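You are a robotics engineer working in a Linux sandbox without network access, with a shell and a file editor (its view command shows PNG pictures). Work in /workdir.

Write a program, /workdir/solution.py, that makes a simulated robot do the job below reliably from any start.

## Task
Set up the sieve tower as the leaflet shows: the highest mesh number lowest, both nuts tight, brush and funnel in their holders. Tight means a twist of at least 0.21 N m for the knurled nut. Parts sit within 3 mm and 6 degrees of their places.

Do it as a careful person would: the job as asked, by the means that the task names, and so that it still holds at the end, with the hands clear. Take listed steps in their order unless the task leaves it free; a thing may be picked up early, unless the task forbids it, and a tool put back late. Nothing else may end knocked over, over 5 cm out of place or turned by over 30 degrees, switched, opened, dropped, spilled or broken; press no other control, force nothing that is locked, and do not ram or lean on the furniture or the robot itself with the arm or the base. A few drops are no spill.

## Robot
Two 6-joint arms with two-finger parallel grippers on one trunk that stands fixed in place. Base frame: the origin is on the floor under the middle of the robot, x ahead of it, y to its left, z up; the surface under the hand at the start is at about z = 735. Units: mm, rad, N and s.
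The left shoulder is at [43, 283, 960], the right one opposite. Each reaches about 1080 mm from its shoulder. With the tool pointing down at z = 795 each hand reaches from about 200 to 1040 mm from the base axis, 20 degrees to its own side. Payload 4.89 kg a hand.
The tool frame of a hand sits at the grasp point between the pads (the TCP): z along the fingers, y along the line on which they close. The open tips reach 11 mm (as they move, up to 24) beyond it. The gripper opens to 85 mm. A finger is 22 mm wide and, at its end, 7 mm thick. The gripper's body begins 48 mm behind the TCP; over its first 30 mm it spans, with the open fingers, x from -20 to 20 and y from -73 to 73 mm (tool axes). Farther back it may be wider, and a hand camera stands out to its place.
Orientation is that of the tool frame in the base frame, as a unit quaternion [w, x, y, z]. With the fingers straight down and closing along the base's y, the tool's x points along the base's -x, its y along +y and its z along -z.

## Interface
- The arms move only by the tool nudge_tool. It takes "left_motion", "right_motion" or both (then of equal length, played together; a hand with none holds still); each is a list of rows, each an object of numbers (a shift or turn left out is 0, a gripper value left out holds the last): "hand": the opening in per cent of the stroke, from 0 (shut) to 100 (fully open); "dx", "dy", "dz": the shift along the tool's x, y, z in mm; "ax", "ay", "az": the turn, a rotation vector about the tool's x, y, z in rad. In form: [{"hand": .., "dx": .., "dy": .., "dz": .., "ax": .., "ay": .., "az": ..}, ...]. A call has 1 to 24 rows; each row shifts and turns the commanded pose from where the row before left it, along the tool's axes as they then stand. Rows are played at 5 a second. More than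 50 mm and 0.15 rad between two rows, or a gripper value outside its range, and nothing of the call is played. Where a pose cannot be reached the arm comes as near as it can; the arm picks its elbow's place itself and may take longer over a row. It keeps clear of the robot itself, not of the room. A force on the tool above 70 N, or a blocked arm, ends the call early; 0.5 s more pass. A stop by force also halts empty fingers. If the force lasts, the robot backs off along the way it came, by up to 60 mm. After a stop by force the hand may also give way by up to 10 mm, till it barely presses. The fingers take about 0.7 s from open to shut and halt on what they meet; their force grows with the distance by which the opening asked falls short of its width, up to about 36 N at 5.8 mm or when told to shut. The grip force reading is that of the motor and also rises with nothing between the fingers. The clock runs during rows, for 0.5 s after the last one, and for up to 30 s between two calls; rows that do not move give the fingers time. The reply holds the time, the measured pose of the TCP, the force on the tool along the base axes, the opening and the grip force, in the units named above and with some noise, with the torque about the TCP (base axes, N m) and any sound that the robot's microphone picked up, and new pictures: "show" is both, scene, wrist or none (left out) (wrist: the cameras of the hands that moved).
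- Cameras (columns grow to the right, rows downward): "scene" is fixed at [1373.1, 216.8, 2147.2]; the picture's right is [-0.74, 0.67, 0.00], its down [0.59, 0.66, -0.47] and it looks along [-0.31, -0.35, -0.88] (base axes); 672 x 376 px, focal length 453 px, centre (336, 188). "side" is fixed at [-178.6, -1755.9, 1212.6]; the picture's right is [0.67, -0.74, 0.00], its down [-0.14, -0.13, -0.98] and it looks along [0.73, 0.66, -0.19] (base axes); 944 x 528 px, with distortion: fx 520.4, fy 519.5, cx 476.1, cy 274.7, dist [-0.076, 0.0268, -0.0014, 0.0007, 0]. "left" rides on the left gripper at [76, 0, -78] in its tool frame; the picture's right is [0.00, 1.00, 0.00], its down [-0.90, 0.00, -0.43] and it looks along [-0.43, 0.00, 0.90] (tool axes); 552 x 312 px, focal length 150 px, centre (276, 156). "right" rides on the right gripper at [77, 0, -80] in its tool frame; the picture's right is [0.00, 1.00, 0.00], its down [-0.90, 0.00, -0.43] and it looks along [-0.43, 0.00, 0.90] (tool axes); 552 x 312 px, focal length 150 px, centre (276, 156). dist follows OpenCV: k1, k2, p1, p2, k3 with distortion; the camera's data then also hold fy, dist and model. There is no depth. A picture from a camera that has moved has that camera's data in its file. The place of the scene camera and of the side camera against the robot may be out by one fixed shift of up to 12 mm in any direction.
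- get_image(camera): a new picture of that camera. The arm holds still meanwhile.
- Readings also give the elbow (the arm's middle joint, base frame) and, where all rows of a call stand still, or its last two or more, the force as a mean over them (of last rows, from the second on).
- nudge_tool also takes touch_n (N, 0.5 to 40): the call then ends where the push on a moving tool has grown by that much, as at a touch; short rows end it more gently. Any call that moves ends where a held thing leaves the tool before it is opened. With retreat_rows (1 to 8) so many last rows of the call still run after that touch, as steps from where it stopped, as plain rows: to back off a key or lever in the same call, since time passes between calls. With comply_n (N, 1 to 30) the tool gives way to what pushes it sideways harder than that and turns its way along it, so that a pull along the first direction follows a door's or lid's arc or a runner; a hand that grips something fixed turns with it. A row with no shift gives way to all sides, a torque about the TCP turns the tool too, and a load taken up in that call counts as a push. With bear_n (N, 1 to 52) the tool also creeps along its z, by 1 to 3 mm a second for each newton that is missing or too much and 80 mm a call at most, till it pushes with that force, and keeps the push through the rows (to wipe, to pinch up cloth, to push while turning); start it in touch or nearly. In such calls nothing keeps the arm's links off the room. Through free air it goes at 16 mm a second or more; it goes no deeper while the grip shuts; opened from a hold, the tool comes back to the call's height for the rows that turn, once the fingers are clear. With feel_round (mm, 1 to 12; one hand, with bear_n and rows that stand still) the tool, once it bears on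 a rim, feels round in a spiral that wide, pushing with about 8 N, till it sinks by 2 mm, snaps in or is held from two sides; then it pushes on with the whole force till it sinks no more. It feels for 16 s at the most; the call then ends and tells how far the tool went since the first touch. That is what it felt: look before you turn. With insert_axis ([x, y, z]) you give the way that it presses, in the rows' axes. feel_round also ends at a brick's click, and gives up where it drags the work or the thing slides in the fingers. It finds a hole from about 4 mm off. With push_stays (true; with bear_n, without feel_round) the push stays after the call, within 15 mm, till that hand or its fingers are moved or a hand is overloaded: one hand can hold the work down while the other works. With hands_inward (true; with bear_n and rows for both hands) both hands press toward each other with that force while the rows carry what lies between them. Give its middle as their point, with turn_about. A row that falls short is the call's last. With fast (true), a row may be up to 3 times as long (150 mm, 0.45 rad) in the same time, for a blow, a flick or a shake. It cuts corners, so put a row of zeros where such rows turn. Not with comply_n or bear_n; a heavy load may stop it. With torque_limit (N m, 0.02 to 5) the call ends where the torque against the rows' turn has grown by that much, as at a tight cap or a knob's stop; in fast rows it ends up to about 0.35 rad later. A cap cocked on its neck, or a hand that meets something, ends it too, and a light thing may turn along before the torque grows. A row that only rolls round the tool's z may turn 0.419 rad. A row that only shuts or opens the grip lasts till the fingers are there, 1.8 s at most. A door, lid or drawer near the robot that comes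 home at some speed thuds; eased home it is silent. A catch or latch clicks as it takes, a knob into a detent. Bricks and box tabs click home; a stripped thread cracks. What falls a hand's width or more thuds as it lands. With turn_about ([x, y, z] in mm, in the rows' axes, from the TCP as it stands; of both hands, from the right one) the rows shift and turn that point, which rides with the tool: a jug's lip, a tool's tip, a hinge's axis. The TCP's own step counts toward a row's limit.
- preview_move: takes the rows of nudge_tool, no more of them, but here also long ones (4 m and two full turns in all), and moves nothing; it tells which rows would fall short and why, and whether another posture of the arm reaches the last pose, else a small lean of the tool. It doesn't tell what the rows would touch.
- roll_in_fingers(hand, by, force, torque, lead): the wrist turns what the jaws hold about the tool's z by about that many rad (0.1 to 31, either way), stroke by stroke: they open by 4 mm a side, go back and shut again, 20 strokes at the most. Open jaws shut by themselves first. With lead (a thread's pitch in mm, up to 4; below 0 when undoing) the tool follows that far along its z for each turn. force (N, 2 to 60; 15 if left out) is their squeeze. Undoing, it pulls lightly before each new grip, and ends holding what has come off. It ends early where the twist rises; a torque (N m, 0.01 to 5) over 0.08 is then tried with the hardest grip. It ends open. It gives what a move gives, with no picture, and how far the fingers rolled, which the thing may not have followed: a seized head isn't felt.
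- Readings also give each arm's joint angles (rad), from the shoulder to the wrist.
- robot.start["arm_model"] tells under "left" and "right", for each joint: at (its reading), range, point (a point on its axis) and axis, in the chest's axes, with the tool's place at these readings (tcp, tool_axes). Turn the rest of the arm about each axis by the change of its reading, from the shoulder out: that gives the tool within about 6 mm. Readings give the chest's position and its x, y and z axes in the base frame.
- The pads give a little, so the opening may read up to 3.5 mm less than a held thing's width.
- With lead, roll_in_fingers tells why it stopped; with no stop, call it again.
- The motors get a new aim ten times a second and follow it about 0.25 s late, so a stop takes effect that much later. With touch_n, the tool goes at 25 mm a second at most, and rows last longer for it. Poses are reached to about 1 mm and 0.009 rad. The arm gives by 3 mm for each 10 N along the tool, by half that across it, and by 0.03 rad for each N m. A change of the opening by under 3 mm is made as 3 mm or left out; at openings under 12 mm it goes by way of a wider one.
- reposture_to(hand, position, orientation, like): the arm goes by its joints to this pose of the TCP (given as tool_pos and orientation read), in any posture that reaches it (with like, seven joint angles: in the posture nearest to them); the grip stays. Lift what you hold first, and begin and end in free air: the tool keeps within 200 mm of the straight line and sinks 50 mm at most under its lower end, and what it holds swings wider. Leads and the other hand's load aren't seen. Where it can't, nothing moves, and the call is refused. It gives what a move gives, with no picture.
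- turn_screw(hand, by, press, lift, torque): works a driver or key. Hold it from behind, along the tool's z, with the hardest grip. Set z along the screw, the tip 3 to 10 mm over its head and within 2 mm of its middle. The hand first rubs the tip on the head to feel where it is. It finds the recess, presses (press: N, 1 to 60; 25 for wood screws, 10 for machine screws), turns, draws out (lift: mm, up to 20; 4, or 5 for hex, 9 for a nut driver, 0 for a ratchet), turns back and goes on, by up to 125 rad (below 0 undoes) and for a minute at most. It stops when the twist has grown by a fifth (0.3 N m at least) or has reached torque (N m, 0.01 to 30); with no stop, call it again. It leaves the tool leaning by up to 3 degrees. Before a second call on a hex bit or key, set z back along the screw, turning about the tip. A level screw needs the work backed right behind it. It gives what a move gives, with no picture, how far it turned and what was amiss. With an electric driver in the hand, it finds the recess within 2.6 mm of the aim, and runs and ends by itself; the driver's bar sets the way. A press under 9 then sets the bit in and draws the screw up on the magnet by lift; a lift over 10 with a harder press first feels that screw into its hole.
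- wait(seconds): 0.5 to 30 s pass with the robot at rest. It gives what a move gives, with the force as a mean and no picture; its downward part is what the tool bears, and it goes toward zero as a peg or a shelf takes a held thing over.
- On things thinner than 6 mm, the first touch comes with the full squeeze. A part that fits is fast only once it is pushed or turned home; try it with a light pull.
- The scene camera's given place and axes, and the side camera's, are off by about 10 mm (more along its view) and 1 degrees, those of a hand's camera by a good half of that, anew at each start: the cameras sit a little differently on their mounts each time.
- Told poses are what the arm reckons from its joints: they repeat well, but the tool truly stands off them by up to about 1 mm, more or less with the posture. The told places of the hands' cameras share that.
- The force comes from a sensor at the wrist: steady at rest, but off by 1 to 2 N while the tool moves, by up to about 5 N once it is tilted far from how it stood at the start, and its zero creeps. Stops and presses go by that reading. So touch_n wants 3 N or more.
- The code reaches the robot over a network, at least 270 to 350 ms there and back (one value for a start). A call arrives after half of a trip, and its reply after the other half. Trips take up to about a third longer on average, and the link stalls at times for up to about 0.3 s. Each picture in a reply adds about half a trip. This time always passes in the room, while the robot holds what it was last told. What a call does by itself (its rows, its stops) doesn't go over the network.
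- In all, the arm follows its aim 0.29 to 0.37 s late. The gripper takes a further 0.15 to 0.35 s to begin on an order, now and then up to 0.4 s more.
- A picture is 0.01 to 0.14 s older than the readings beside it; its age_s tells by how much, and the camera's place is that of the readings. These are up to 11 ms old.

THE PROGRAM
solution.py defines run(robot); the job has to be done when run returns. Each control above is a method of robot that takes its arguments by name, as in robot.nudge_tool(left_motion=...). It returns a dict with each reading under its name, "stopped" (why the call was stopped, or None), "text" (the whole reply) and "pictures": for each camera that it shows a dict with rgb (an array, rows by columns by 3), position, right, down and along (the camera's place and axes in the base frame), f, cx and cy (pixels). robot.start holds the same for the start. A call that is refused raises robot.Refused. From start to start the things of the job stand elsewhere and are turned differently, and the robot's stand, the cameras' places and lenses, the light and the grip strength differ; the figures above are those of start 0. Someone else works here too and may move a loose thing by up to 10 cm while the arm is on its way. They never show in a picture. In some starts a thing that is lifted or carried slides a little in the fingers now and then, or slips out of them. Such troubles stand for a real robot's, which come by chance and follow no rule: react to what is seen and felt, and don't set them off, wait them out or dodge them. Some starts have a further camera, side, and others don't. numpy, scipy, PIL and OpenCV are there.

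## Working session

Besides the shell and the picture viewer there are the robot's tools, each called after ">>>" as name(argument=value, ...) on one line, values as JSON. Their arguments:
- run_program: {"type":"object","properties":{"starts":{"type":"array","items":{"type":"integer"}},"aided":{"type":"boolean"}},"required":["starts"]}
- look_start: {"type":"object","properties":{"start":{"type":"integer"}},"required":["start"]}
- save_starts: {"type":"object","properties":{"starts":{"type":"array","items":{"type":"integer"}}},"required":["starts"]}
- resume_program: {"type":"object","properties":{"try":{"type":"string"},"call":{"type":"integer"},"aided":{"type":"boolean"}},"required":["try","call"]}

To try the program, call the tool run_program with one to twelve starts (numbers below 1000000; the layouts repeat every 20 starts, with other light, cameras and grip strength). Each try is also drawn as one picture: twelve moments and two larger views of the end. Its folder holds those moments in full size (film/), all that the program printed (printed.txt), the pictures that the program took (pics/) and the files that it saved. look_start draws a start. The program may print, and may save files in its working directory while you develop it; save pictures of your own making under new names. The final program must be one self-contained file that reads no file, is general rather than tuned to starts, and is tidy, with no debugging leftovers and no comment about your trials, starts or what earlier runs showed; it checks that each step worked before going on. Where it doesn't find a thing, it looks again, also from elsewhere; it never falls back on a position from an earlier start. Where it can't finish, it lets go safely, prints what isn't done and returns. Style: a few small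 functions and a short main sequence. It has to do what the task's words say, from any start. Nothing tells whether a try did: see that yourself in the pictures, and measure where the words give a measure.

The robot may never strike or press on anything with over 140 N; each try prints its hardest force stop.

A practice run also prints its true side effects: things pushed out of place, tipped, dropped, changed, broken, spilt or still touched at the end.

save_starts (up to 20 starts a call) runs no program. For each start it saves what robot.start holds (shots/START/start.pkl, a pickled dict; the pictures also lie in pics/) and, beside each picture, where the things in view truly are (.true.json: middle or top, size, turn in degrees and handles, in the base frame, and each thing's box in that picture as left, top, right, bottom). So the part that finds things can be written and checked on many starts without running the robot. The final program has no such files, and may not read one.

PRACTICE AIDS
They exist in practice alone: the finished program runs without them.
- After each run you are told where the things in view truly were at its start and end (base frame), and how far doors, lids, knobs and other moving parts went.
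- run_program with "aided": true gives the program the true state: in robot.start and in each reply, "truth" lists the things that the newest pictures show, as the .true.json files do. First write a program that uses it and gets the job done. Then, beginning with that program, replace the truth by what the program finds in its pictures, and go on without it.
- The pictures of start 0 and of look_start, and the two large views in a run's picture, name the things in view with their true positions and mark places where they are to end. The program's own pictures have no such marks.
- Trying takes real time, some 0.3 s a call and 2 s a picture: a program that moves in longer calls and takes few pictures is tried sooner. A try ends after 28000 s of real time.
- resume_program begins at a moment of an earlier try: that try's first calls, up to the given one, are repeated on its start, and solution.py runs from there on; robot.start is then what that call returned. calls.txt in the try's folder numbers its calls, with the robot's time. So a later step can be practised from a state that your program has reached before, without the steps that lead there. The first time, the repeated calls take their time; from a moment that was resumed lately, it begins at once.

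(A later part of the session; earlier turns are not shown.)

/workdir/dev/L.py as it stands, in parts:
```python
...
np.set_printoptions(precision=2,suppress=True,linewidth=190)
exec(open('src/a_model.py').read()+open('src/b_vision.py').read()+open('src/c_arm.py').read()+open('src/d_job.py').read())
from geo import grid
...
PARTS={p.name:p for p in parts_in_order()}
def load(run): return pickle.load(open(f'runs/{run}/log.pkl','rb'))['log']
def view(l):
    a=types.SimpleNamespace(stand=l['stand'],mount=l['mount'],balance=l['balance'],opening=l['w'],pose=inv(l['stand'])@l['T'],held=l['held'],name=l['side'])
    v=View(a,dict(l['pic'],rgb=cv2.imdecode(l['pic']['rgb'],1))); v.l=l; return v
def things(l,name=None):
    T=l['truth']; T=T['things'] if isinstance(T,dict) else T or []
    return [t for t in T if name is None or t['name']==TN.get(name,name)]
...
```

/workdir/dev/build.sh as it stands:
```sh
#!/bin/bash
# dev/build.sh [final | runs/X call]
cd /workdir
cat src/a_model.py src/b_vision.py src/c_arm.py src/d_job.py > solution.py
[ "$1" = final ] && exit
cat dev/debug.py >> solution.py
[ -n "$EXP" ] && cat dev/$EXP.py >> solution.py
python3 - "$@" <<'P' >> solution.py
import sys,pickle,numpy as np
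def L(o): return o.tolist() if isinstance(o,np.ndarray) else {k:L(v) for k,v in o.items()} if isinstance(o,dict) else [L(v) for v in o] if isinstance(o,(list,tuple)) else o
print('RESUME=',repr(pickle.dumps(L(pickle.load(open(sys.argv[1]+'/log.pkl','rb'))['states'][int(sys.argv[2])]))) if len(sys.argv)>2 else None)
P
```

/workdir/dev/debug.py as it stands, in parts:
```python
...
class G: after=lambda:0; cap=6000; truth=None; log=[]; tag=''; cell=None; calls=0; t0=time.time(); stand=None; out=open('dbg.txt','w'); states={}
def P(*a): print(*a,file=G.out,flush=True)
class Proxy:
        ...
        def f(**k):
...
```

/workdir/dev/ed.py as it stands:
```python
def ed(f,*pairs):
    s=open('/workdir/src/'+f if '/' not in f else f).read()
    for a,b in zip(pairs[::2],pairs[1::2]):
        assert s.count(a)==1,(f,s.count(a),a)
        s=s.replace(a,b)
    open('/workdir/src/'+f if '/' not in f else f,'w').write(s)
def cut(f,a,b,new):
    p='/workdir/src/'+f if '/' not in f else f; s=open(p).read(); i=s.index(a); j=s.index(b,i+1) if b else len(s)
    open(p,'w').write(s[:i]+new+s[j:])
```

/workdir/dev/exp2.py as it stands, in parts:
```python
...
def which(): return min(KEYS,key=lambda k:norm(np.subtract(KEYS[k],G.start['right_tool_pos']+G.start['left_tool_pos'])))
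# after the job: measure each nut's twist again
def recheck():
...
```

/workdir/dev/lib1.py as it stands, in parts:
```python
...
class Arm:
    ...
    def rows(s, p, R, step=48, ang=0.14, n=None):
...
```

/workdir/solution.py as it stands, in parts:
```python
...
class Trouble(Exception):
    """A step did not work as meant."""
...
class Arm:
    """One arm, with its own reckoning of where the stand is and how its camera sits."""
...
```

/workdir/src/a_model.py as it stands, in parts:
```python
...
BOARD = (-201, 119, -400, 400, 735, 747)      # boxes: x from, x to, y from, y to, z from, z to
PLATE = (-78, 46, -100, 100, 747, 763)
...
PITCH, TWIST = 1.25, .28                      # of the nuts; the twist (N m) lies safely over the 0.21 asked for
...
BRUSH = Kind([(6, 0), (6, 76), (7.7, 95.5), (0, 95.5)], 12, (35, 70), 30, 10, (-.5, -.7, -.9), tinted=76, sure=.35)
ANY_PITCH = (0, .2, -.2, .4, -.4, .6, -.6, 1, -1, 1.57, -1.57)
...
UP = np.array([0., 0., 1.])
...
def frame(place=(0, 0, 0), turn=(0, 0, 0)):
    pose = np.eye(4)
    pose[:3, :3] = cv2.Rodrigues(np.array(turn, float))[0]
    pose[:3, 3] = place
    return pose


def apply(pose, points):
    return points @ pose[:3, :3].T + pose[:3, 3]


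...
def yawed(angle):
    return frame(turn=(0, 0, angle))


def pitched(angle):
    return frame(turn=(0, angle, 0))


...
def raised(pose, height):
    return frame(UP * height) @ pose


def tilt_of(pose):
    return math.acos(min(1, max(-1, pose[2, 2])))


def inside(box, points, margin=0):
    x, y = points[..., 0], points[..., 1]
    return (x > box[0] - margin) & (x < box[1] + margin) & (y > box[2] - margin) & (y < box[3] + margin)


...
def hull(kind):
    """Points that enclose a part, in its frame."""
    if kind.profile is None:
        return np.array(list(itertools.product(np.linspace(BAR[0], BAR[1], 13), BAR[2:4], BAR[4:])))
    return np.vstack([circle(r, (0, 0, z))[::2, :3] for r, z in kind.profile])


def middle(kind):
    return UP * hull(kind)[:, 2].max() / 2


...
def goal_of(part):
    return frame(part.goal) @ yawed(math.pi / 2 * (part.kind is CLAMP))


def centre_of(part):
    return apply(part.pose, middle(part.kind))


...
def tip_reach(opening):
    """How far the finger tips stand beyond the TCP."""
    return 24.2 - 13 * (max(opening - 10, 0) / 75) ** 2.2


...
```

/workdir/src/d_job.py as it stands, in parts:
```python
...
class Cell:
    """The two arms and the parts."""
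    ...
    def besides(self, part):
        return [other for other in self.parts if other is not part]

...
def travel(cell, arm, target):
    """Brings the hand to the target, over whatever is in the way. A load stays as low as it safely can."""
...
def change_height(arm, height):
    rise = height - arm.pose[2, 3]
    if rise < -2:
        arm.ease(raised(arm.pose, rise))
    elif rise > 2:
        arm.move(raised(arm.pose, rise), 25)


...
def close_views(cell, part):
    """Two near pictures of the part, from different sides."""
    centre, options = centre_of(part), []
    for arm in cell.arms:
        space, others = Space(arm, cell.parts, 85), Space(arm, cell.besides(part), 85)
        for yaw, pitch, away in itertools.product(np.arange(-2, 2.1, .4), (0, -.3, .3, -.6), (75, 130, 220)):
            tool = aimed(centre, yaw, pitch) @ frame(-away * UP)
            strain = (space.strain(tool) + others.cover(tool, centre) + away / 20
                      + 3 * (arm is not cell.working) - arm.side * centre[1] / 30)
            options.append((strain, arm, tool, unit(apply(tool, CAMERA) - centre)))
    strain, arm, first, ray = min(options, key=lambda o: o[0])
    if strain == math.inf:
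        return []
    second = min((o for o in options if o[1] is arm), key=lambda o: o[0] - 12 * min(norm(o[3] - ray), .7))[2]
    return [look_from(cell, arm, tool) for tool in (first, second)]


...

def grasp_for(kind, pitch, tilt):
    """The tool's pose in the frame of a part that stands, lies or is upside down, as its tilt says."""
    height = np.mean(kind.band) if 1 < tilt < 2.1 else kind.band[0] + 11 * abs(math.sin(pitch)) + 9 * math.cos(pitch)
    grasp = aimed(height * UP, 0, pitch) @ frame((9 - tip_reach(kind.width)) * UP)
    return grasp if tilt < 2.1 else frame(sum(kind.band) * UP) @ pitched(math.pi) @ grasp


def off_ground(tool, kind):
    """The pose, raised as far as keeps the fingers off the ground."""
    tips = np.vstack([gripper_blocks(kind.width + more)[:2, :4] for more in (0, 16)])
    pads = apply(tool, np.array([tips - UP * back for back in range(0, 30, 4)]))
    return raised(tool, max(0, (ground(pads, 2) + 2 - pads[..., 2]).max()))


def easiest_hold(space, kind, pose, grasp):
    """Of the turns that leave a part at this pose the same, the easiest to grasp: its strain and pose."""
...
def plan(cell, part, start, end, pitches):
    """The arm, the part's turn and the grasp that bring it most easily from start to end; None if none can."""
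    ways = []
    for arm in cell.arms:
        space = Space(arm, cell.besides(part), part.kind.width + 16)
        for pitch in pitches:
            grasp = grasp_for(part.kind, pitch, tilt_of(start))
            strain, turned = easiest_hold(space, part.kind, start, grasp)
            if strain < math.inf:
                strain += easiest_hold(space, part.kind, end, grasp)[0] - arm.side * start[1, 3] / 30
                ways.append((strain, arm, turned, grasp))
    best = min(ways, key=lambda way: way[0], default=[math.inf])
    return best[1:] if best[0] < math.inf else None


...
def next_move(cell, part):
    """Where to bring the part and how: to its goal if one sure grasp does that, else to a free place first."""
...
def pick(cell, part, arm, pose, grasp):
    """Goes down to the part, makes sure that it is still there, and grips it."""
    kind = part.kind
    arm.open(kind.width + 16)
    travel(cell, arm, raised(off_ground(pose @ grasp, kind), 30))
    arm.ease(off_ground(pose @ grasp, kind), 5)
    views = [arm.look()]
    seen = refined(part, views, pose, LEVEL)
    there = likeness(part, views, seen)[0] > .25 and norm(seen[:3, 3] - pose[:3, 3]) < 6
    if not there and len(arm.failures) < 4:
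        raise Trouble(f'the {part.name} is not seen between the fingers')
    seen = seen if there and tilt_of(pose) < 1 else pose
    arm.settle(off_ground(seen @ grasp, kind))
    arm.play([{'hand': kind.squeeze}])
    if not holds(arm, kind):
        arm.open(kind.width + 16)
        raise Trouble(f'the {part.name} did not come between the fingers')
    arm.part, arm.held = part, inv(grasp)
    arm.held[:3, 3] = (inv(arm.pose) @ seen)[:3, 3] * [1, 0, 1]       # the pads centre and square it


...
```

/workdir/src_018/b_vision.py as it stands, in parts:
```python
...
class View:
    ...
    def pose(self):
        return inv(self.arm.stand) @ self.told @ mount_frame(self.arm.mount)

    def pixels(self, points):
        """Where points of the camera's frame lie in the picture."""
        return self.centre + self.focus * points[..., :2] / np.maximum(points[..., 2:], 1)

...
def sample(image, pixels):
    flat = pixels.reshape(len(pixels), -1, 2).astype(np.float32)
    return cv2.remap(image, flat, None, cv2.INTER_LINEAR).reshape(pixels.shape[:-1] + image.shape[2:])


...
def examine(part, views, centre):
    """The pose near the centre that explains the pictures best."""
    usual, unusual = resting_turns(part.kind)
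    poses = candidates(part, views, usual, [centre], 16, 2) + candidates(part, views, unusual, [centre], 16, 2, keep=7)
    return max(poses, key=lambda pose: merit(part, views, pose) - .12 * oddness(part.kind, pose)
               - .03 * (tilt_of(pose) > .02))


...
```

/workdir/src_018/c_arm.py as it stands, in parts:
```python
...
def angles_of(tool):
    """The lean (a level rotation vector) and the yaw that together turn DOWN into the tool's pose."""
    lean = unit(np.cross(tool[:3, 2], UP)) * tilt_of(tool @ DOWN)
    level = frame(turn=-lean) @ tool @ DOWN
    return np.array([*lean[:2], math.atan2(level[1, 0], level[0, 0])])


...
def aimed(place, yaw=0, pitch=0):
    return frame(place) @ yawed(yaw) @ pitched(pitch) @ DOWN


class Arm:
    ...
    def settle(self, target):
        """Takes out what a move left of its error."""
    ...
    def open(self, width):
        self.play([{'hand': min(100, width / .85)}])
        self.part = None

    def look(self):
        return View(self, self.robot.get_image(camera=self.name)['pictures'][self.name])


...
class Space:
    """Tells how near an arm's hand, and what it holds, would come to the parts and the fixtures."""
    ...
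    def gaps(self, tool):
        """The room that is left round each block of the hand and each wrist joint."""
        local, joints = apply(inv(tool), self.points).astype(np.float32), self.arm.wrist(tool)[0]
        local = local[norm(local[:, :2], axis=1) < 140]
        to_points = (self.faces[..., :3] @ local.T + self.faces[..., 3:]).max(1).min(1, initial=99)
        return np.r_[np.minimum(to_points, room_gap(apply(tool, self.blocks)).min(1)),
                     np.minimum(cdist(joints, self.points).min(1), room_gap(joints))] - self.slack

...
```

```bash
cd /workdir && export OMP_NUM_THREADS=1 && cat >> dev/L.py <<'E'
def cell_at(run,part_name):
    """The cell as it stood when work on the part began."""
    S=pickle.load(open(f'runs/{run}/log.pkl','rb'))['states']; names=list(PARTS); st=S[sorted(S)[names.index(part_name)]]
    r=types.SimpleNamespace(start=pickle.load(open(f"shots/{int(run.split('start')[1])%20}/start.pkl",'rb'))); cell=Cell(r)
    for a,v in zip(cell.arms,st['arms']): a.stand,a.mount,a.balance=v
    for p,v in zip(cell.parts,st['parts']): p.pose,p.placed=v
    cell.working=cell.arms[st['working']]
    return cell,cell.parts[names.index(part_name)]
E
cat > /tmp/t.py <<'E'
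exec(open('/workdir/dev/L.py').read())
for run,name,ii in (('018_start27','left nut',(116,117)),('018_start27','left nut',(118,119)),('018_start37','left buffer',(93,94)),('018_start37','left buffer',(95,96))):
    L=load(run); cell,part=cell_at(run,name); V=[view(L[i]) for i in ii]; part.pose=examine(part,V,centre_of(part)[:2])
    print(run,centre_of(part),part.pose[:3,2],things(L[ii[0]],name))
    arm=cell.arms[1]; space=Space(arm,cell.besides(part),part.kind.width+16); kind=part.kind; pose=part.pose
    for pitch in ANY_PITCH:
        grasp=grasp_for(kind,pitch,tilt_of(pose)); s,t=easiest_hold(space,kind,pose,grasp)
        if s<math.inf or abs(pitch)>.5:
            level=math.atan2(pose[2,1],pose[2,0]); out=[]
            for ang in (0,math.pi):
                tool=off_ground(pose@yawed(level+ang)@grasp,kind); A=angles_of(tool)
                if norm(A[:2])<1.15: out.append(f'lean {norm(A[:2]):.2f} yaw {A[2]:.2f} rise {(tool-pose@yawed(level+ang)@grasp)[2,3]:.1f} gap {space.gaps(tool).min():.1f} i{space.gaps(tool).argmin()}')
            print('  ',pitch,'%.1f'%s,out)
E
python3 /tmp/t.py;  cat /tmp/a.txt /tmp/b.txt
```

```text
018_start27 [-216.41 -304.94  747.84] [ 0.99  0.12 -0.06] [{'name': 'knurled nut', 'centre': [476.0, 28.0, 942.0], 'size': [28.0, 28.0, 13.0], 'yaw': 11.0, 'tilt': 0, 'foot_top_z': [935.0, 948.0]}, {'name': 'knurled nut', 'centre': [260.0, -208.0, 748.0], 'size': [28.0, 28.0, 13.0], 'yaw': 96.0, 'tilt': 90, 'foot_top_z': [730.0, 766.0]}]
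   0.6 inf ['lean 1.03 yaw -3.02 rise 8.2 gap -43.3 i9']
   -0.6 inf ['lean 1.03 yaw 0.12 rise 8.2 gap -10.7 i14']
   1 inf ['lean 0.63 yaw -3.02 rise 7.1 gap 3.7 i9']
   -1 inf ['lean 0.63 yaw 0.12 rise 7.1 gap 7.0 i0']
   1.57 inf ['lean 0.06 yaw -3.02 rise 10.9 gap 15.2 i0']
   -1.57 inf ['lean 0.06 yaw 0.12 rise 10.9 gap 15.2 i0']
018_start27 [-216.58 -305.08  748.08] [1.   0.07 0.  ] [{'name': 'knurled nut', 'centre': [476.0, 28.0, 942.0], 'size': [28.0, 28.0, 13.0], 'yaw': 11.0, 'tilt': 0, 'foot_top_z': [935.0, 948.0]}, {'name': 'knurled nut', 'centre': [260.0, -208.0, 748.0], 'size': [28.0, 28.0, 13.0], 'yaw': 96.0, 'tilt': 90, 'foot_top_z': [730.0, 766.0]}]
   0.6 inf ['lean 0.97 yaw -3.07 rise 6.0 gap -38.2 i9']
   -0.6 inf ['lean 0.97 yaw 0.07 rise 6.0 gap -2.4 i14']
   1 inf ['lean 0.57 yaw -3.07 rise 2.9 gap 3.4 i0']
   -1 15.2 ['lean 0.57 yaw 0.07 rise 2.9 gap 3.4 i0']
   1.57 inf ['lean 0.00 yaw -3.07 rise 9.9 gap 15.2 i0']
   -1.57 inf ['lean 0.00 yaw 0.07 rise 9.9 gap 15.2 i0']
018_start37 [-213.22 -220.64  745.59] [ 0.99 -0.04 -0.1 ] [{'name': 'rubber buffer', 'centre': [526.0, -23.0, 929.0], 'size': [22.0, 22.0, 12.0], 'yaw': 158.0, 'tilt': 0, 'foot_top_z': [923.0, 935.0]}, {'name': 'rubber buffer', 'centre': [312.0, -173.0, 745.0], 'size': [22.0, 22.0, 12.0], 'yaw': 90.0, 'tilt': 90, 'foot_top_z': [731.0, 760.0]}]
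   0.6 inf ['lean 1.07 yaw 3.11 rise 11.1 gap -47.3 i9']
   -0.6 inf ['lean 1.07 yaw -0.04 rise 11.1 gap 3.3 i10']
   1 inf ['lean 0.67 yaw 3.11 rise 10.2 gap -0.5 i9']
   -1 inf ['lean 0.67 yaw -0.04 rise 10.2 gap 7.2 i0']
   1.57 inf ['lean 0.10 yaw 3.11 rise 13.6 gap 14.8 i0']
   -1.57 inf ['lean 0.10 yaw -0.04 rise 13.6 gap 14.8 i0']
018_start37 [-213.96 -220.84  745.85] [ 1.   -0.01  0.  ] [{'name': 'rubber buffer', 'centre': [526.0, -23.0, 929.0], 'size': [22.0, 22.0, 12.0], 'yaw': 158.0, 'tilt': 0, 'foot_top_z': [923.0, 935.0]}, {'name': 'rubber buffer', 'centre': [312.0, -173.0, 745.0], 'size': [22.0, 22.0, 12.0], 'yaw': 90.0, 'tilt': 90, 'foot_top_z': [731.0, 760.0]}]
   0.6 inf ['lean 0.97 yaw 3.13 rise 9.8 gap -36.5 i9']
   -0.6 inf ['lean 0.97 yaw -0.01 rise 9.8 gap 6.7 i0']
   1 inf ['lean 0.57 yaw 3.13 rise 6.6 gap 4.5 i0']
   -1 21.2 ['lean 0.57 yaw -0.01 rise 6.6 gap 4.5 i0']
   1.57 6.7 ['lean 0.00 yaw 3.13 rise 12.1 gap 14.8 i0']
   -1.57 inf ['lean 0.00 yaw -0.01 rise 12.1 gap 14.8 i0']
```

```bash
cd /workdir && export OMP_NUM_THREADS=1 && cat > /tmp/e.py <<'E'
import sys; sys.path.insert(0,'dev')
from ed import *
cut('d_job.py',"def grasp_for(","def off_ground",'''def grasp_for(kind, pitch, tilt, along):
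    """The tool's pose in the frame of a part that stands, lies or is upside down, as its tilt says."""
    height = np.mean(kind.band) if 1 < tilt < 2.1 else kind.band[0] + 11 * abs(math.sin(pitch)) + 9 * math.cos(pitch)
    grasp = aimed((height + along) * UP, 0, pitch) @ frame((9 - tip_reach(kind.width)) * UP)
    return grasp if tilt < 2.1 else frame(sum(kind.band) * UP) @ pitched(math.pi) @ grasp


''')
ed('d_job.py',"""        for pitch in pitches:
            grasp = grasp_for(part.kind, pitch, tilt_of(start))
""","""        for pitch, along in itertools.product(pitches, (0, -5, 5) if 1 < tilt_of(start) < 2.1 else (0,)):
            grasp = grasp_for(part.kind, pitch, tilt_of(start), along)
""",
"easiest_hold(space, part.kind, end, grasp)[0] - arm.side * start[1, 3] / 30","easiest_hold(space, part.kind, end, grasp)[0] + abs(along) - arm.side * start[1, 3] / 30",
"Space(arm, cell.parts, 85), Space(arm, cell.besides(part), 85)\n        for yaw","Space(arm, cell.parts, arm.opening), Space(arm, cell.besides(part), arm.opening)\n        for yaw",
"seen = seen if there and tilt_of(pose) < 1 else pose","seen = seen if there and tilt_of(pose) < 1 and kind is not BRUSH else pose")
E
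python3 /tmp/e.py; cat > /tmp/t.py <<'E'
exec(open('/workdir/dev/L.py').read())
for run,name,ii in (('018_start27','left nut',(116,117)),('018_start27','left nut',(118,119)),('018_start37','left buffer',(93,94)),('018_start37','left buffer',(95,96))):
    L=load(run); cell,part=cell_at(run,name); V=[view(L[i]) for i in ii]; part.pose=examine(part,V,centre_of(part)[:2])
    t=time.time(); m=next_move(cell,part)
    if not m: print('NONE',time.time()-t); continue
    end,(arm,pose,grasp)=m; sp=Space(arm,cell.besides(part),part.kind.width+16); s2,e=easiest_hold(sp,part.kind,end,grasp)
    print(run,'%.0fs'%(time.time()-t),arm.name,'grasp',grasp[:3,3],'pick',np.degrees(angles_of(pose@grasp)),'rise',(off_ground(pose@grasp,part.kind)-pose@grasp)[2,3].round(1),'put',np.degrees(angles_of(e@grasp)),(off_ground(e@grasp,part.kind)-e@grasp)[2,3].round(1),round(s2,1))
E
python3 /tmp/t.py;  cat /tmp/a.txt /tmp/b.txt; grep -h 'roll \[' runs/018*/dbg.txt | sed -E "s/.*rolled: ([0-9.]+)', 'strokes: ([0-9]+)'(.*)/\1 \2 \3/" | awk '{s+=$1; if ($0 ~ /rose/) {printf "%.2f(%s) ", s,$2; s=0}}'
```

```text
018_start27 1s right grasp [-12.32   0.    10.66] pick [-4.26 35.83  6.78] rise 2.7 put [20.34 -2.31 55.04] 6.2 41.1
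018_start27 2s right grasp [-12.32   0.    15.66] pick [-2.23 32.51  3.92] rise 2.9 put [20.34 -2.31 55.04] 2.4 30.6
018_start37 1s right grasp [-12.6    0.    10.09] pick [ 1.4  38.5  -2.08] rise 4.9 put [ -0.   -17.19  -0.  ] 5.2 18.6
018_start37 1s right grasp [-12.6    0.    15.09] pick [ 0.46 32.64 -0.8 ] rise 6.6 put [ -0.   -17.19  -0.  ] 1.4 11.0
018_start36 19  71s ['lid e1 s0.71 t24']
017_start4 19  75s ['brush e1 s0.49 t0']
37.86(4) 37.87(4) 38.19(4) 37.77(4) 37.70(4) 71.19(3) 37.87(4) 37.54(4) 37.23(4) 37.93(4) 38.33(4) 37.72(4) 38.15(4) 37.54(4) 38.03(4) 37.89(4) 38.01(4) 37.54(4) 38.13(4) 37.54(4) 37.77(4) 37.56(4) 
```

```bash
cd /workdir && export OMP_NUM_THREADS=1 && python3 - <<'E'
exec(open('/workdir/dev/L.py').read())
ims=[]
ys,ts=np.meshgrid(np.linspace(260,-260,400),np.linspace(320,0,246))
pts=np.stack([160+ts*.5,ys,735+ts*.866],-1)
for s in (21,23,27,29,30,31,33,34,35,36,37,38):
    L=load(f'018_start{s}'); best=None
    for l in L[:60]:
        v=view(l); c=apply(inv(v.pose),pts); px=v.pixels(c); ok=(sample(v.free,px[::8,::8])>.9)&(c[::8,::8,2]>10)
        sc=ok[:,12:38].mean()**4*np.linalg.norm(px[123,200]-px[123,210])*np.linalg.norm(px[123,200]-px[133,200])
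        if best is None or sc>best[0]: best=sc,v,px
    ims.append((sample(best[1].rgb,best[2])*255).astype(np.uint8))
cv2.imwrite('v/a.png',np.vstack([np.hstack(ims[i:i+4]) for i in range(0,12,4)])[...,::-1])
E
```

```text
(no output)
```

View /workdir/v/a.png

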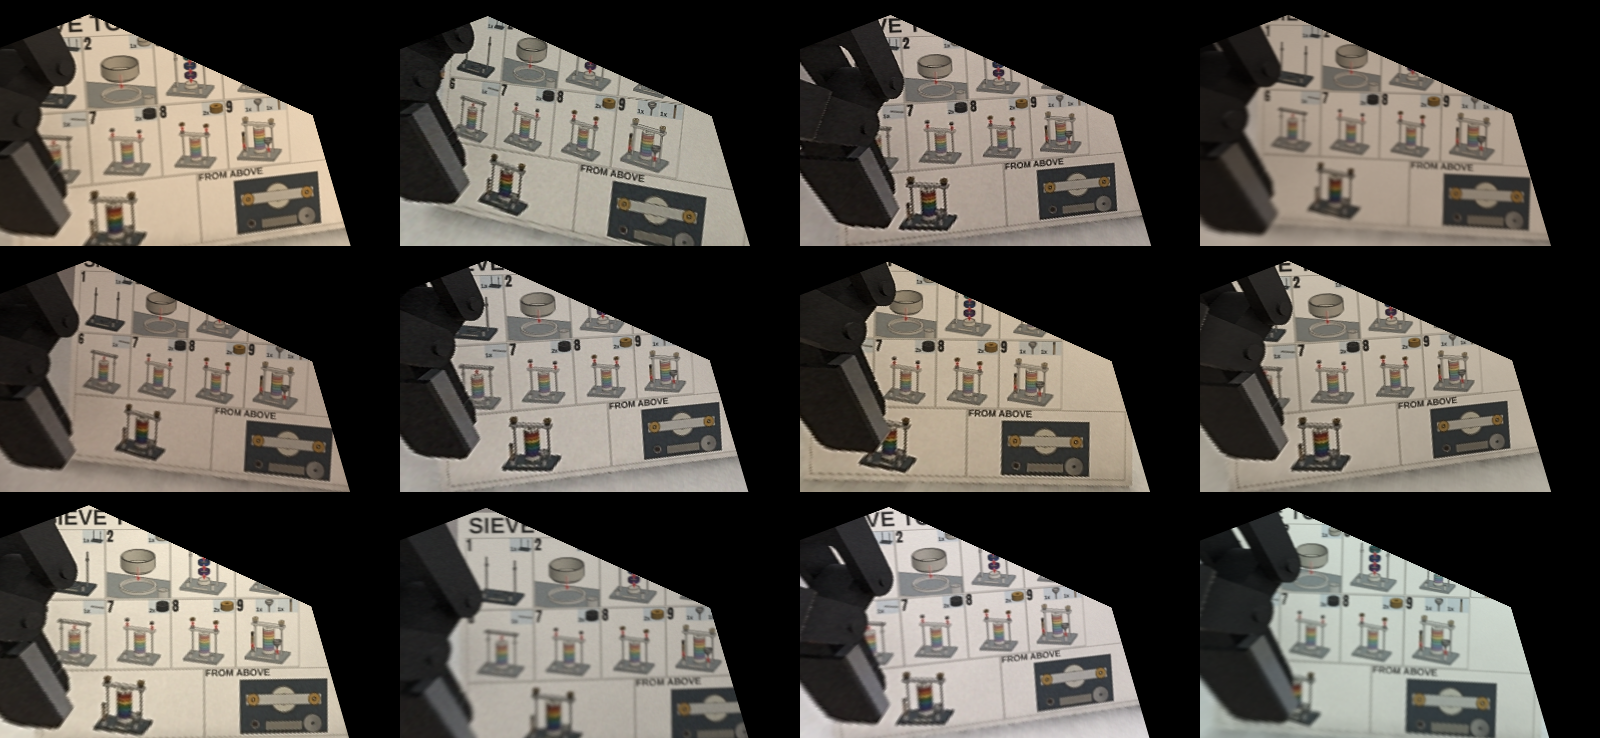

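```bash
cd /workdir && python3 - <<'E'
s=open('dev/exp2.py').read()
s=s[:s.index('# after the job')]+'''# after the job: how far the nut truly turns for each torque
def recheck():
    cell=G.cell
    if which() not in (0,2,4,19): return
    for nut,steps in ((cell.parts[12],[(3,.15),(3,.21),(3,.28),(3,.35),(3,.45),(3,.6)]),(cell.parts[13],[(-1.5,1),(3,.07),(3,.14),(3,.21),(3,.28)])):
        if not nut.placed: continue
        pose=goal_of(nut); arm,pose,grasp=plan(cell,nut,pose,pose,(0,)); arm.open(42); travel(cell,arm,pose@grasp); arm.settle(pose@grasp)
        def yaw():
            arm.look(); T=G.truth['things'] if isinstance(G.truth,dict) else G.truth; c=apply(arm.stand,np.array(nut.goal,float))
            t=min((t for t in T if 'nut' in t['name']),key=lambda t:norm(c-t['centre'])); return t['yaw'],t['centre'][2]
        P('  CURVE',nut.name,'start',yaw())
        for by,torque in steps:
            arm.reply=arm.robot.roll_in_fingers(hand=arm.name,by=by,force=15,torque=torque,lead=PITCH*np.sign(by).item()); P('  CURVE',by,torque,yaw())
        arm.open(42); change_height(arm,1010)
G.after=recheck
'''
open('dev/exp3.py','w').write(s)
E
sleep 420; cat /tmp/a.txt /tmp/b.txt
```

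```text
018_start36 19  71s ['lid e1 s0.71 t24']
018_start36 29 catch pan 79s ['lid e1 s0.72 t24']
018_start37 19  69s ['left buffer e1 s0.62 t90']
016_start0 19  76s []
016_start0 56 sieve 100 58s []
016_start7 19  59s ['left nut e0 s0.56 t92']
017_start4 19  75s ['brush e1 s0.49 t0']
017_start3 19  99s ['sieve 200 e0 s0.78 t24']
017_start9 19  61s ['brush e1 s0.49 t0']
017_start13 19  83s ['sieve 80 e1 s0.81 t27', 'left buffer e1 s0.49 t0']
017_start16 19  70s ['lid e1 s0.73 t24']
```

```bash
cd /workdir && export OMP_NUM_THREADS=1 && for f in runs/01[5678]*/dbg.txt; do awk -v f=${f:5:11} '/^==/{p=$2" "$3} /TROUBLE.*(left the tool|slipped)/{print f,p,$(NF-4),$(NF-3),$(NF-2)}' $f; done | tr '\n' ';'; echo; cat > dev/t10.py <<'E'
# planner on dropped parts
exec(open('/workdir/dev/L.py').read())
rng=np.random.default_rng(int(sys.argv[2]))
for name,turn in {'b':[('brush',1.55)],'f':[('funnel',1.25),('funnel',math.pi)],'l':[('lid',math.pi),('lid',2.4),('sieve 40',math.pi),('sieve 40',math.pi/2),('catch pan',math.pi)]}[sys.argv[1]]:
  for k in range(int(sys.argv[3])):
    cell,part=cell_at('018_start%d'%rng.choice([21,23,27,31,33]),name)
    while True:
        side=1 if 'sieve' in name or 'pan' in name else -1
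        spot=np.array([rng.uniform(-180,100),side*rng.uniform(0,370),0]); pose=frame(spot)@yawed(rng.uniform(0,6.28))@pitched(turn)@frame(-middle(part.kind)); f=apply(pose,hull(part.kind))
        pose=raised(pose,747-f[:,2].min()); f=apply(pose,hull(part.kind))
        if inside(BOARD,f).all() and not inside(PLATE,f).any() and cdist(f,Space(cell.arms[0],cell.besides(part),85).points).min()>6: break
    part.pose=pose; txt=f'{name} {spot[:2].round()} axis {pose[:3,2].round(1)}'; t=time.time()
    for j in range(4):
        m=next_move(cell,part)
        if not m: txt+=' NONE'; break
        end,(arm,pose,grasp)=m; sp=Space(arm,cell.besides(part),part.kind.width+16); s2,e=easiest_hold(sp,part.kind,end,grasp); A=np.degrees(angles_of(pose@grasp)); B=np.degrees(angles_of(e@grasp))
        txt+=f" {arm.name[0]}({norm(A[:2]):.0f},{A[2]:.0f} rise {(off_ground(pose@grasp,part.kind)-pose@grasp)[2,3]:.0f})>({norm(B[:2]):.0f},{B[2]:.0f}) t{math.degrees(tilt_of(end)):.0f}"; part.pose=end
        if np.allclose(end,goal_of(part)): txt+=' GOAL'; break
        if .5<tilt_of(end)<.9: part.pose=frame((*centre_of(part)[:2],747))
    print(txt,'%.0fs'%(time.time()-t),flush=True)
E
(timeout 500 python3 dev/t10.py b 0 10 > /tmp/a.txt 2>&1 & timeout 500 python3 dev/t10.py f 0 6 > /tmp/b.txt 2>&1; timeout 300 python3 dev/t10.py l 0 3 > /tmp/c.txt 2>&1; wait); cat /tmp/a.txt /tmp/b.txt /tmp/c.txt
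```

```text
016_start0/ sieve 100 [-63.6 197.9 818.1];016_start0/ right nut -54.1 -195.2 935.2];016_start13 right nut -1.2 -69.1 997.5];016_start14 right buffer -45.3 -185.5 815.4];016_start14 left nut -104. 826. ];016_start14 left nut 0.5 73.9 997.1];018_start27 left nut 12.2 71.8 1022.4];018_start29 sieve 200 205.6 884. ];018_start29 sieve 80 [-71.1 194.1 995.7];018_start29 left nut 41.5 -206. 857.5];018_start29 left nut 38.7 -205.4 845.8];018_start31 left buffer [-118.1 10.9 876.6];018_start34 right buffer -32.7 -153.6 906.3];018_start34 left nut [-118.5 11.1 846.7];018_start35 left nut 72.8 -252.2 816.7];
brush [  48. -338.] axis [-0.8 -0.6  0. ] r(1,38 rise 4)>(4,-120) t86 r(34,60 rise 6)>(52,0) t0 GOAL 3s
brush [  24. -201.] axis [ 0.9 -0.4  0. ] r(1,-24 rise 4)>(4,60) t86 l(34,60 rise 6)>(52,0) t0 GOAL 2s
brush [   1. -228.] axis [-0.7  0.7  0. ] r(1,-42 rise 4)>(4,-120) t86 r(34,60 rise 6)>(52,0) t0 GOAL 3s
brush [   2. -255.] axis [-0.8  0.6  0. ] r(1,-40 rise 4)>(4,-120) t86 r(34,60 rise 6)>(52,0) t0 GOAL 3s
brush [  22. -194.] axis [-0.4  0.9  0. ] r(1,112 rise 4)>(4,60) t86 r(34,60 rise 6)>(52,0) t0 GOAL 2s
brush [ -44. -329.] axis [ 0.9 -0.4  0. ] r(1,-24 rise 4)>(4,60) t86 r(34,60 rise 6)>(52,0) t0 GOAL 3s
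brush [ -85. -145.] axis [ 0.8 -0.6  0. ] NONE 22s
brush [-116. -231.] axis [0.9 0.5 0. ] r(1,30 rise 4)>(4,60) t86 r(34,60 rise 6)>(52,0) t0 GOAL 3s
brush [-164. -124.] axis [0.6 0.8 0. ] r(1,54 rise 4)>(4,60) t86 r(34,60 rise 6)>(52,0) t0 GOAL 3s
brush [ -54. -295.] axis [0.1 1.  0. ] r(1,83 rise 4)>(4,60) t86 r(34,60 rise 6)>(52,0) t0 GOAL 3s
funnel [  48. -338.] axis [-0.7 -0.6  0.3] r(37,38 rise 0)>(34,75) t0 l(29,-0 rise 0)>(29,0) t0 GOAL 4s
funnel [  24. -201.] axis [ 0.9 -0.4  0.3] r(14,-24 rise 0)>(57,-0) t0 l(29,-0 rise 0)>(29,0) t0 GOAL 3s
funnel [   1. -228.] axis [-0.7  0.6  0.3] r(14,-42 rise 0)>(57,-75) t0 l(29,-0 rise 0)>(29,0) t0 GOAL 2s
funnel [   2. -255.] axis [-0.7  0.6  0.3] r(14,-40 rise 0)>(57,-75) t0 l(29,-0 rise 0)>(29,0) t0 GOAL 3s
funnel [  22. -194.] axis [-0.3  0.9  0.3] r(14,112 rise 0)>(57,-0) t0 l(29,-0 rise 0)>(29,0) t0 GOAL 3s
funnel [ -44. -329.] axis [ 0.9 -0.4  0.3] NONE 32s
funnel [ -85. -145.] axis [ 0. -0. -1.] r(57,-40 rise 2)>(33,0) t90 l(0,-0 rise 0)>(4,60) t86 r(34,60 rise 0)>(52,0) t0 GOAL 7s
funnel [-116. -231.] axis [ 0.  0. -1.] r(57,0 rise 2)>(33,0) t90 l(0,-0 rise 0)>(4,60) t86 r(34,60 rise 0)>(52,0) t0 GOAL 7s
funnel [-164. -124.] axis [ 0.  0. -1.] r(57,-36 rise 2)>(33,0) t90 l(0,-0 rise 0)>(4,60) t86 r(34,60 rise 0)>(52,0) t0 GOAL 5s
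funnel [ -54. -295.] axis [ 0.  0. -1.] r(57,-112 rise 2)>(33,0) t90 l(0,-0 rise 0)>(4,60) t86 r(34,60 rise 0)>(52,0) t0 GOAL 4s
funnel [-124. -349.] axis [-0.  0. -1.] r(57,-34 rise 2)>(33,0) t90 l(0,-0 rise 0)>(4,60) t86 l(34,60 rise 0)>(52,0) t0 GOAL 4s
funnel [-150. -233.] axis [ 0. -0. -1.] r(57,4 rise 2)>(33,0) t90 l(0,-0 rise 0)>(4,60) t86 r(34,60 rise 0)>(52,0) t0 GOAL 5s
lid [-171. -270.] axis [ 0.  0. -1.] r(57,18 rise 2)>(33,0) t90 l(0,-0 rise 0)>(50,-0) t40 l(0,0 rise 0)>(0,45) t0 GOAL 4s
lid [  62. -200.] axis [-0.  0. -1.] r(57,-72 rise 2)>(33,0) t90 l(0,-0 rise 0)>(50,-0) t40 l(0,0 rise 0)>(0,45) t0 GOAL 4s
lid [   2. -255.] axis [-0.  0. -1.] r(34,-40 rise 2)>(56,90) t90 l(33,-90 rise 0)>(17,-0) t40 l(0,0 rise 0)>(0,45) t0 GOAL 10s
lid [-142. -267.] axis [-0.7 -0.1 -0.7] r(15,9 rise 0)>(33,45) t90 l(0,45 rise 0)>(50,45) t40 l(0,0 rise 0)>(0,45) t0 GOAL 8s
lid [ -44. -329.] axis [ 0.6 -0.3 -0.7] NONE 21s
lid [-156. -308.] axis [ 0.2 -0.7 -0.7] r(15,-77 rise 0)>(33,0) t90 l(0,-0 rise 0)>(50,-0) t40 l(0,0 rise 0)>(0,45) t0 GOAL 3s
sieve 40 [-138.  167.] axis [ 0. -0. -1.] l(57,2 rise 2)>(33,0) t90 l(0,-0 rise 0)>(50,-0) t40 l(0,0 rise 0)>(0,45) t0 GOAL 4s
sieve 40 [-115.   19.] axis [-0.  0. -1.] l(34,-4 rise 2)>(56,-90) t90 l(33,90 rise 0)>(17,45) t40 l(0,0 rise 0)>(0,45) t0 GOAL 6s
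sieve 40 [-155.  215.] axis [-0.  0. -1.] l(57,2 rise 2)>(33,0) t90 l(0,-0 rise 0)>(50,-0) t40 l(0,0 rise 0)>(0,45) t0 GOAL 1s
sieve 40 [ 80. 163.] axis [ 1.  -0.3  0. ] l(0,-17 rise 0)>(50,-0) t40 r(0,0 rise 0)>(0,45) t0 GOAL 1s
sieve 40 [-61. 229.] axis [ 1. -0.  0.] l(33,-2 rise 0)>(17,-0) t40 r(0,0 rise 0)>(0,45) t0 GOAL 1s
sieve 40 [ 86. 170.] axis [ 0. -1.  0.] l(56,-87 rise 0)>(11,33) t40 r(0,0 rise 0)>(0,45) t0 GOAL 1s
catch pan [ 26. 263.] axis [ 0. -0. -1.] l(34,-10 rise 2)>(56,-90) t90 l(56,90 rise 0)>(6,45) t40 r(0,0 rise 0)>(0,45) t0 GOAL 9s
catch pan [79. 98.] axis [-0. -0. -1.] l(34,-91 rise 6)>(56,-90) t90 l(56,90 rise 0)>(6,45) t40 r(0,0 rise 0)>(0,45) t0 GOAL 11s
catch pan [81. 15.] axis [-0. -0. -1.] NONE 13s
```

```bash
cd /workdir && cat >> dev/exp3.py <<'E'
# forced drops, to practise the recovery
DROPS={4:['brush'],19:['funnel'],5:['lid','funnel','brush'],6:['clamp bar','brush'],8:['lid','funnel'],12:['clamp bar','funnel','brush'],18:['lid','brush'],7:['funnel','brush'],13:['lid','funnel'],17:['clamp bar','brush']}
G.cap=7000; G.dropped=set(); G.left=None; _put=put; _play=Arm.play; _install3=install
def put(cell,arm,end):
    n=arm.part.name
    if n in DROPS.get(which(),[]) and n not in G.dropped: G.dropped.add(n); G.left=int(np.random.default_rng(which()*7+len(n)).integers(3,12))
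    try: return _put(cell,arm,end)
    finally: G.left=None
def play(s,rows,**k):
    if G.left is not None and len(rows)>G.left:
        n,G.left=G.left,None; rows=[dict(r) for r in rows[:n+2]]; rows[max(n-2,0)]['hand']=min(100,(s.opening+14)/.85)
        _play(s,rows); _play(s,[{'hand':0}]); P('  FORCED DROP',s.pose[:3,3]); raise Trouble('the held thing left the tool')
    if G.left is not None: G.left-=len(rows)
    return _play(s,rows,**k)
Arm.play=play
def install(cell,part):
    try: _install3(cell,part)
    except Trouble as t:
        P('  GAVE UP',t)
        if part.name not in G.dropped: raise
E
EXP=exp3 dev/build.sh && python3 -c "
import ast;ast.parse(open('solution.py').read())" && rm -rf src_019 && cp -r src src_019
```

```text
(no output)
```

>>> run_program(starts=[40,42,44,45,46,48,52,59,58,47,53,57], aided=true)

```text
start 40: the program ran to its end; ended at 185 s after 103 calls; force stops 0; side effects: none; picture: runs/019_start40/film.png
truly, at the start (base frame, mm): catch pan middle [591.0, 222.0, 759.0], turned -100.0 degrees; purple sieve middle [614.0, 416.0, 757.0], turned -74.0 degrees; blue sieve middle [812.0, 398.0, 757.0], turned 78.0 degrees; teal sieve middle [531.0, 309.0, 757.0], turned 26.0 degrees; green sieve middle [720.0, 423.0, 757.0], turned 54.0 degrees; yellow sieve middle [528.0, 408.0, 757.0], turned 78.0 degrees; orange sieve middle [715.0, 207.0, 757.0], turned -117.0 degrees; red sieve middle [579.0, 128.0, 757.0], turned 108.0 degrees; sieve lid middle [536.0, -101.0, 758.0], turned -88.0 degrees; clamp bar middle [660.0, -202.0, 752.0], turned -86.0 degrees; rubber buffer middle [583.0, -239.0, 753.0], turned 88.0 degrees; rubber buffer middle [535.0, -252.0, 753.0], turned -16.0 degrees; sieve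 brush middle [730.0, -257.0, 795.0], turned -90.0 degrees; powder funnel middle [803.0, -102.0, 780.0], turned -90.0 degrees; knurled nut middle [805.0, -259.0, 753.0], turned 167.0 degrees; knurled nut middle [600.0, -315.0, 753.0], turned 116.0 degrees
truly, at the end (base frame, mm): catch pan middle [591.0, 222.0, 759.0], turned -100.0 degrees; purple sieve middle [614.0, 416.0, 757.0], turned -74.0 degrees; blue sieve middle [812.0, 398.0, 757.0], turned 78.0 degrees; teal sieve middle [531.0, 309.0, 757.0], turned 26.0 degrees; green sieve middle [720.0, 423.0, 757.0], turned 54.0 degrees; yellow sieve middle [528.0, 408.0, 757.0], turned 78.0 degrees; orange sieve middle [715.0, 207.0, 757.0], turned -117.0 degrees; red sieve middle [579.0, 128.0, 757.0], turned 108.0 degrees; sieve lid middle [536.0, -101.0, 758.0], turned -88.0 degrees; clamp bar middle [660.0, -202.0, 752.0], turned -86.0 degrees; rubber buffer middle [583.0, -239.0, 753.0], turned 88.0 degrees; rubber buffer middle [535.0, -252.0, 753.0], turned -16.0 degrees; sieve brush middle [730.0, -257.0, 795.0], turned -90.0 degrees; powder funnel middle [803.0, -102.0, 780.0], turned -90.0 degrees; knurled nut middle [805.0, -259.0, 753.0], turned 167.0 degrees; knurled nut middle [600.0, -315.0, 753.0], turned 116.0 degrees
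Traceback (most recent call last):
  File "solution.py", line 1239, in run
    try: G.start=robot.start; _run(Proxy(robot)); G.after()
                              ~~~~^^^^^^^^^^^^^^
  File "solution.py", line 1148, in run
    prepare(cell)
    ~~~~~~~^^^^^^
  File "solution.py", line 1142, in prepare
    survey(cell)
    ~~~~~~^^^^^^
  File "solution.py", line 1191, in g
    try: r=f(*a,**k)
           ~^^^^^^^^
  File "solution.py", line 811, in survey
    share_out(cell, views)
    ~~~~~~~~~^^^^^^^^^^^^^
  File "solution.py", line 796, in share_out
    claims = {part: search(cell, part, views) for part in loose}
                    ~~~~~~^^^^^^^^^^^^^^^^^^^
  File "solution.py", line 1193, in g
    if after: after(r,*a,**k)
              ~~~~~^^^^^^^^^^
  File "solution.py", line 1210, in <lambda>
    wrap('search',None,lambda r,cell,part,views:P('  search',part.name,desc(part,r),'%.2f'%likeness(part,nearest(views,r[:3,3]),r)[0]))
                                                                       ~~~~^^^^^^^^
  File "solution.py", line 1185, in desc
    def desc(part,pose): return f"{apply(pose,middle(part.kind))} tilt {math.degrees(tilt_of(pose)):.0f}"
                                   ~~~~~^^^^^^^^^^^^^^^^^^^^^^^^
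  File "solution.py", line 121, in apply
    return points @ pose[:3, :3].T + pose[:3, 3]
                    ~~~~^^^^^^^^
TypeError: tuple indices must be integers or slices, not tuple

start 42: the program ran to its end; ended at 183 s after 104 calls; force stops 0; side effects: none; picture: runs/019_start42/film.png
truly, at the start (base frame, mm): catch pan middle [307.0, 121.0, 759.0], turned 127.0 degrees; purple sieve middle [529.0, 390.0, 757.0], turned -91.0 degrees; blue sieve middle [551.0, 290.0, 757.0], turned 0.0 degrees; teal sieve middle [330.0, 300.0, 757.0], turned -85.0 degrees; green sieve middle [425.0, 293.0, 757.0], turned 73.0 degrees; yellow sieve middle [371.0, 427.0, 757.0], turned -34.0 degrees; orange sieve middle [522.0, 208.0, 757.0], turned -85.0 degrees; red sieve middle [426.0, 208.0, 757.0], turned -76.0 degrees; sieve lid middle [283.0, 28.0, 758.0], turned -80.0 degrees; clamp bar middle [410.0, -202.0, 752.0], turned -86.0 degrees; rubber buffer middle [289.0, -167.0, 753.0], turned -59.0 degrees; rubber buffer middle [515.0, -239.0, 753.0], turned 110.0 degrees; sieve brush middle [480.0, -257.0, 795.0], turned -90.0 degrees; powder funnel middle [553.0, -102.0, 780.0], turned -90.0 degrees; knurled nut middle [503.0, -341.0, 753.0], turned -52.0 degrees; knurled nut middle [322.0, -300.0, 753.0], turned -111.0 degrees
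truly, at the end (base frame, mm): catch pan middle [307.0, 121.0, 759.0], turned 127.0 degrees; purple sieve middle [529.0, 390.0, 757.0], turned -91.0 degrees; blue sieve middle [551.0, 290.0, 757.0], turned 0.0 degrees; teal sieve middle [330.0, 300.0, 757.0], turned -85.0 degrees; green sieve middle [425.0, 293.0, 757.0], turned 73.0 degrees; yellow sieve middle [371.0, 427.0, 757.0], turned -34.0 degrees; orange sieve middle [522.0, 208.0, 757.0], turned -85.0 degrees; red sieve middle [426.0, 208.0, 757.0], turned -76.0 degrees; sieve lid middle [283.0, 28.0, 758.0], turned -80.0 degrees; clamp bar middle [410.0, -202.0, 752.0], turned -86.0 degrees; rubber buffer middle [289.0, -167.0, 753.0], turned -59.0 degrees; rubber buffer middle [515.0, -239.0, 753.0], turned 110.0 degrees; sieve brush middle [480.0, -257.0, 795.0], turned -90.0 degrees; powder funnel middle [553.0, -102.0, 780.0], turned -90.0 degrees; knurled nut middle [503.0, -341.0, 753.0], turned -52.0 degrees; knurled nut middle [322.0, -300.0, 753.0], turned -111.0 degrees
Traceback (most recent call last):
  File "solution.py", line 1239, in run
    try: G.start=robot.start; _run(Proxy(robot)); G.after()
                              ~~~~^^^^^^^^^^^^^^
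  File "solution.py", line 1148, in run
    prepare(cell)
    ~~~~~~~^^^^^^
  File "solution.py", line 1142, in prepare
    survey(cell)
    ~~~~~~^^^^^^
  File "solution.py", line 1191, in g
    try: r=f(*a,**k)
           ~^^^^^^^^
  File "solution.py", line 811, in survey
    share_out(cell, views)
    ~~~~~~~~~^^^^^^^^^^^^^
  File "solution.py", line 796, in share_out
    claims = {part: search(cell, part, views) for part in loose}
                    ~~~~~~^^^^^^^^^^^^^^^^^^^
  File "solution.py", line 1193, in g
    if after: after(r,*a,**k)
              ~~~~~^^^^^^^^^^
  File "solution.py", line 1210, in <lambda>
    wrap('search',None,lambda r,cell,part,views:P('  search',part.name,desc(part,r),'%.2f'%likeness(part,nearest(views,r[:3,3]),r)[0]))
                                                                       ~~~~^^^^^^^^
  File "solution.py", line 1185, in desc
    def desc(part,pose): return f"{apply(pose,middle(part.kind))} tilt {math.degrees(tilt_of(pose)):.0f}"
                                   ~~~~~^^^^^^^^^^^^^^^^^^^^^^^^
  File "solution.py", line 121, in apply
    return points @ pose[:3, :3].T + pose[:3, 3]
                    ~~~~^^^^^^^^
TypeError: tuple indices must be integers or slices, not tuple

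start 44: the program ran to its end; ended at 176 s after 103 calls; force stops 0; side effects: none; picture: runs/019_start44/film.png
truly, at the start (base frame, mm): catch pan middle [399.0, 215.0, 759.0], turned -78.0 degrees; purple sieve middle [476.0, 300.0, 757.0], turned -76.0 degrees; blue sieve middle [580.0, 349.0, 757.0], turned -17.0 degrees; teal sieve middle [380.0, 300.0, 757.0], turned -85.0 degrees; green sieve middle [476.0, 392.0, 757.0], turned -76.0 degrees; yellow sieve middle [386.0, 379.0, 757.0], turned 5.0 degrees; orange sieve middle [572.0, 208.0, 757.0], turned -85.0 degrees; red sieve middle [372.0, 120.0, 757.0], turned -80.0 degrees; sieve lid middle [326.0, -53.0, 758.0], turned -67.0 degrees; clamp bar middle [456.0, -145.0, 752.0], turned -162.0 degrees; rubber buffer middle [379.0, -295.0, 753.0], turned 13.0 degrees; rubber buffer middle [582.0, -168.0, 753.0], turned 59.0 degrees; sieve brush middle [530.0, -257.0, 795.0], turned -90.0 degrees; powder funnel middle [603.0, -102.0, 780.0], turned -90.0 degrees; knurled nut middle [557.0, -302.0, 753.0], turned 133.0 degrees; knurled nut middle [365.0, -230.0, 753.0], turned 0.0 degrees
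truly, at the end (base frame, mm): catch pan middle [399.0, 215.0, 759.0], turned -78.0 degrees; purple sieve middle [476.0, 300.0, 757.0], turned -76.0 degrees; blue sieve middle [580.0, 349.0, 757.0], turned -17.0 degrees; teal sieve middle [380.0, 300.0, 757.0], turned -85.0 degrees; green sieve middle [476.0, 392.0, 757.0], turned -76.0 degrees; yellow sieve middle [386.0, 379.0, 757.0], turned 5.0 degrees; orange sieve middle [572.0, 208.0, 757.0], turned -85.0 degrees; red sieve middle [372.0, 120.0, 757.0], turned -80.0 degrees; sieve lid middle [326.0, -53.0, 758.0], turned -67.0 degrees; clamp bar middle [456.0, -145.0, 752.0], turned -162.0 degrees; rubber buffer middle [379.0, -295.0, 753.0], turned 13.0 degrees; rubber buffer middle [582.0, -168.0, 753.0], turned 59.0 degrees; sieve brush middle [530.0, -257.0, 795.0], turned -90.0 degrees; powder funnel middle [603.0, -102.0, 780.0], turned -90.0 degrees; knurled nut middle [557.0, -302.0, 753.0], turned 133.0 degrees; knurled nut middle [365.0, -230.0, 753.0], turned 0.0 degrees
Traceback (most recent call last):
  File "solution.py", line 1239, in run
    try: G.start=robot.start; _run(Proxy(robot)); G.after()
                              ~~~~^^^^^^^^^^^^^^
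  File "solution.py", line 1148, in run
    prepare(cell)
    ~~~~~~~^^^^^^
  File "solution.py", line 1142, in prepare
    survey(cell)
    ~~~~~~^^^^^^
  File "solution.py", line 1191, in g
    try: r=f(*a,**k)
           ~^^^^^^^^
  File "solution.py", line 811, in survey
    share_out(cell, views)
    ~~~~~~~~~^^^^^^^^^^^^^
  File "solution.py", line 796, in share_out
    claims = {part: search(cell, part, views) for part in loose}
                    ~~~~~~^^^^^^^^^^^^^^^^^^^
  File "solution.py", line 1193, in g
    if after: after(r,*a,**k)
              ~~~~~^^^^^^^^^^
  File "solution.py", line 1210, in <lambda>
    wrap('search',None,lambda r,cell,part,views:P('  search',part.name,desc(part,r),'%.2f'%likeness(part,nearest(views,r[:3,3]),r)[0]))
                                                                       ~~~~^^^^^^^^
  File "solution.py", line 1185, in desc
    def desc(part,pose): return f"{apply(pose,middle(part.kind))} tilt {math.degrees(tilt_of(pose)):.0f}"
                                   ~~~~~^^^^^^^^^^^^^^^^^^^^^^^^
  File "solution.py", line 121, in apply
    return points @ pose[:3, :3].T + pose[:3, 3]
                    ~~~~^^^^^^^^
TypeError: tuple indices must be integers or slices, not tuple

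start 45: the program ran to its end; ended at 183 s after 103 calls; force stops 0; side effects: none; picture: runs/019_start45/film.png
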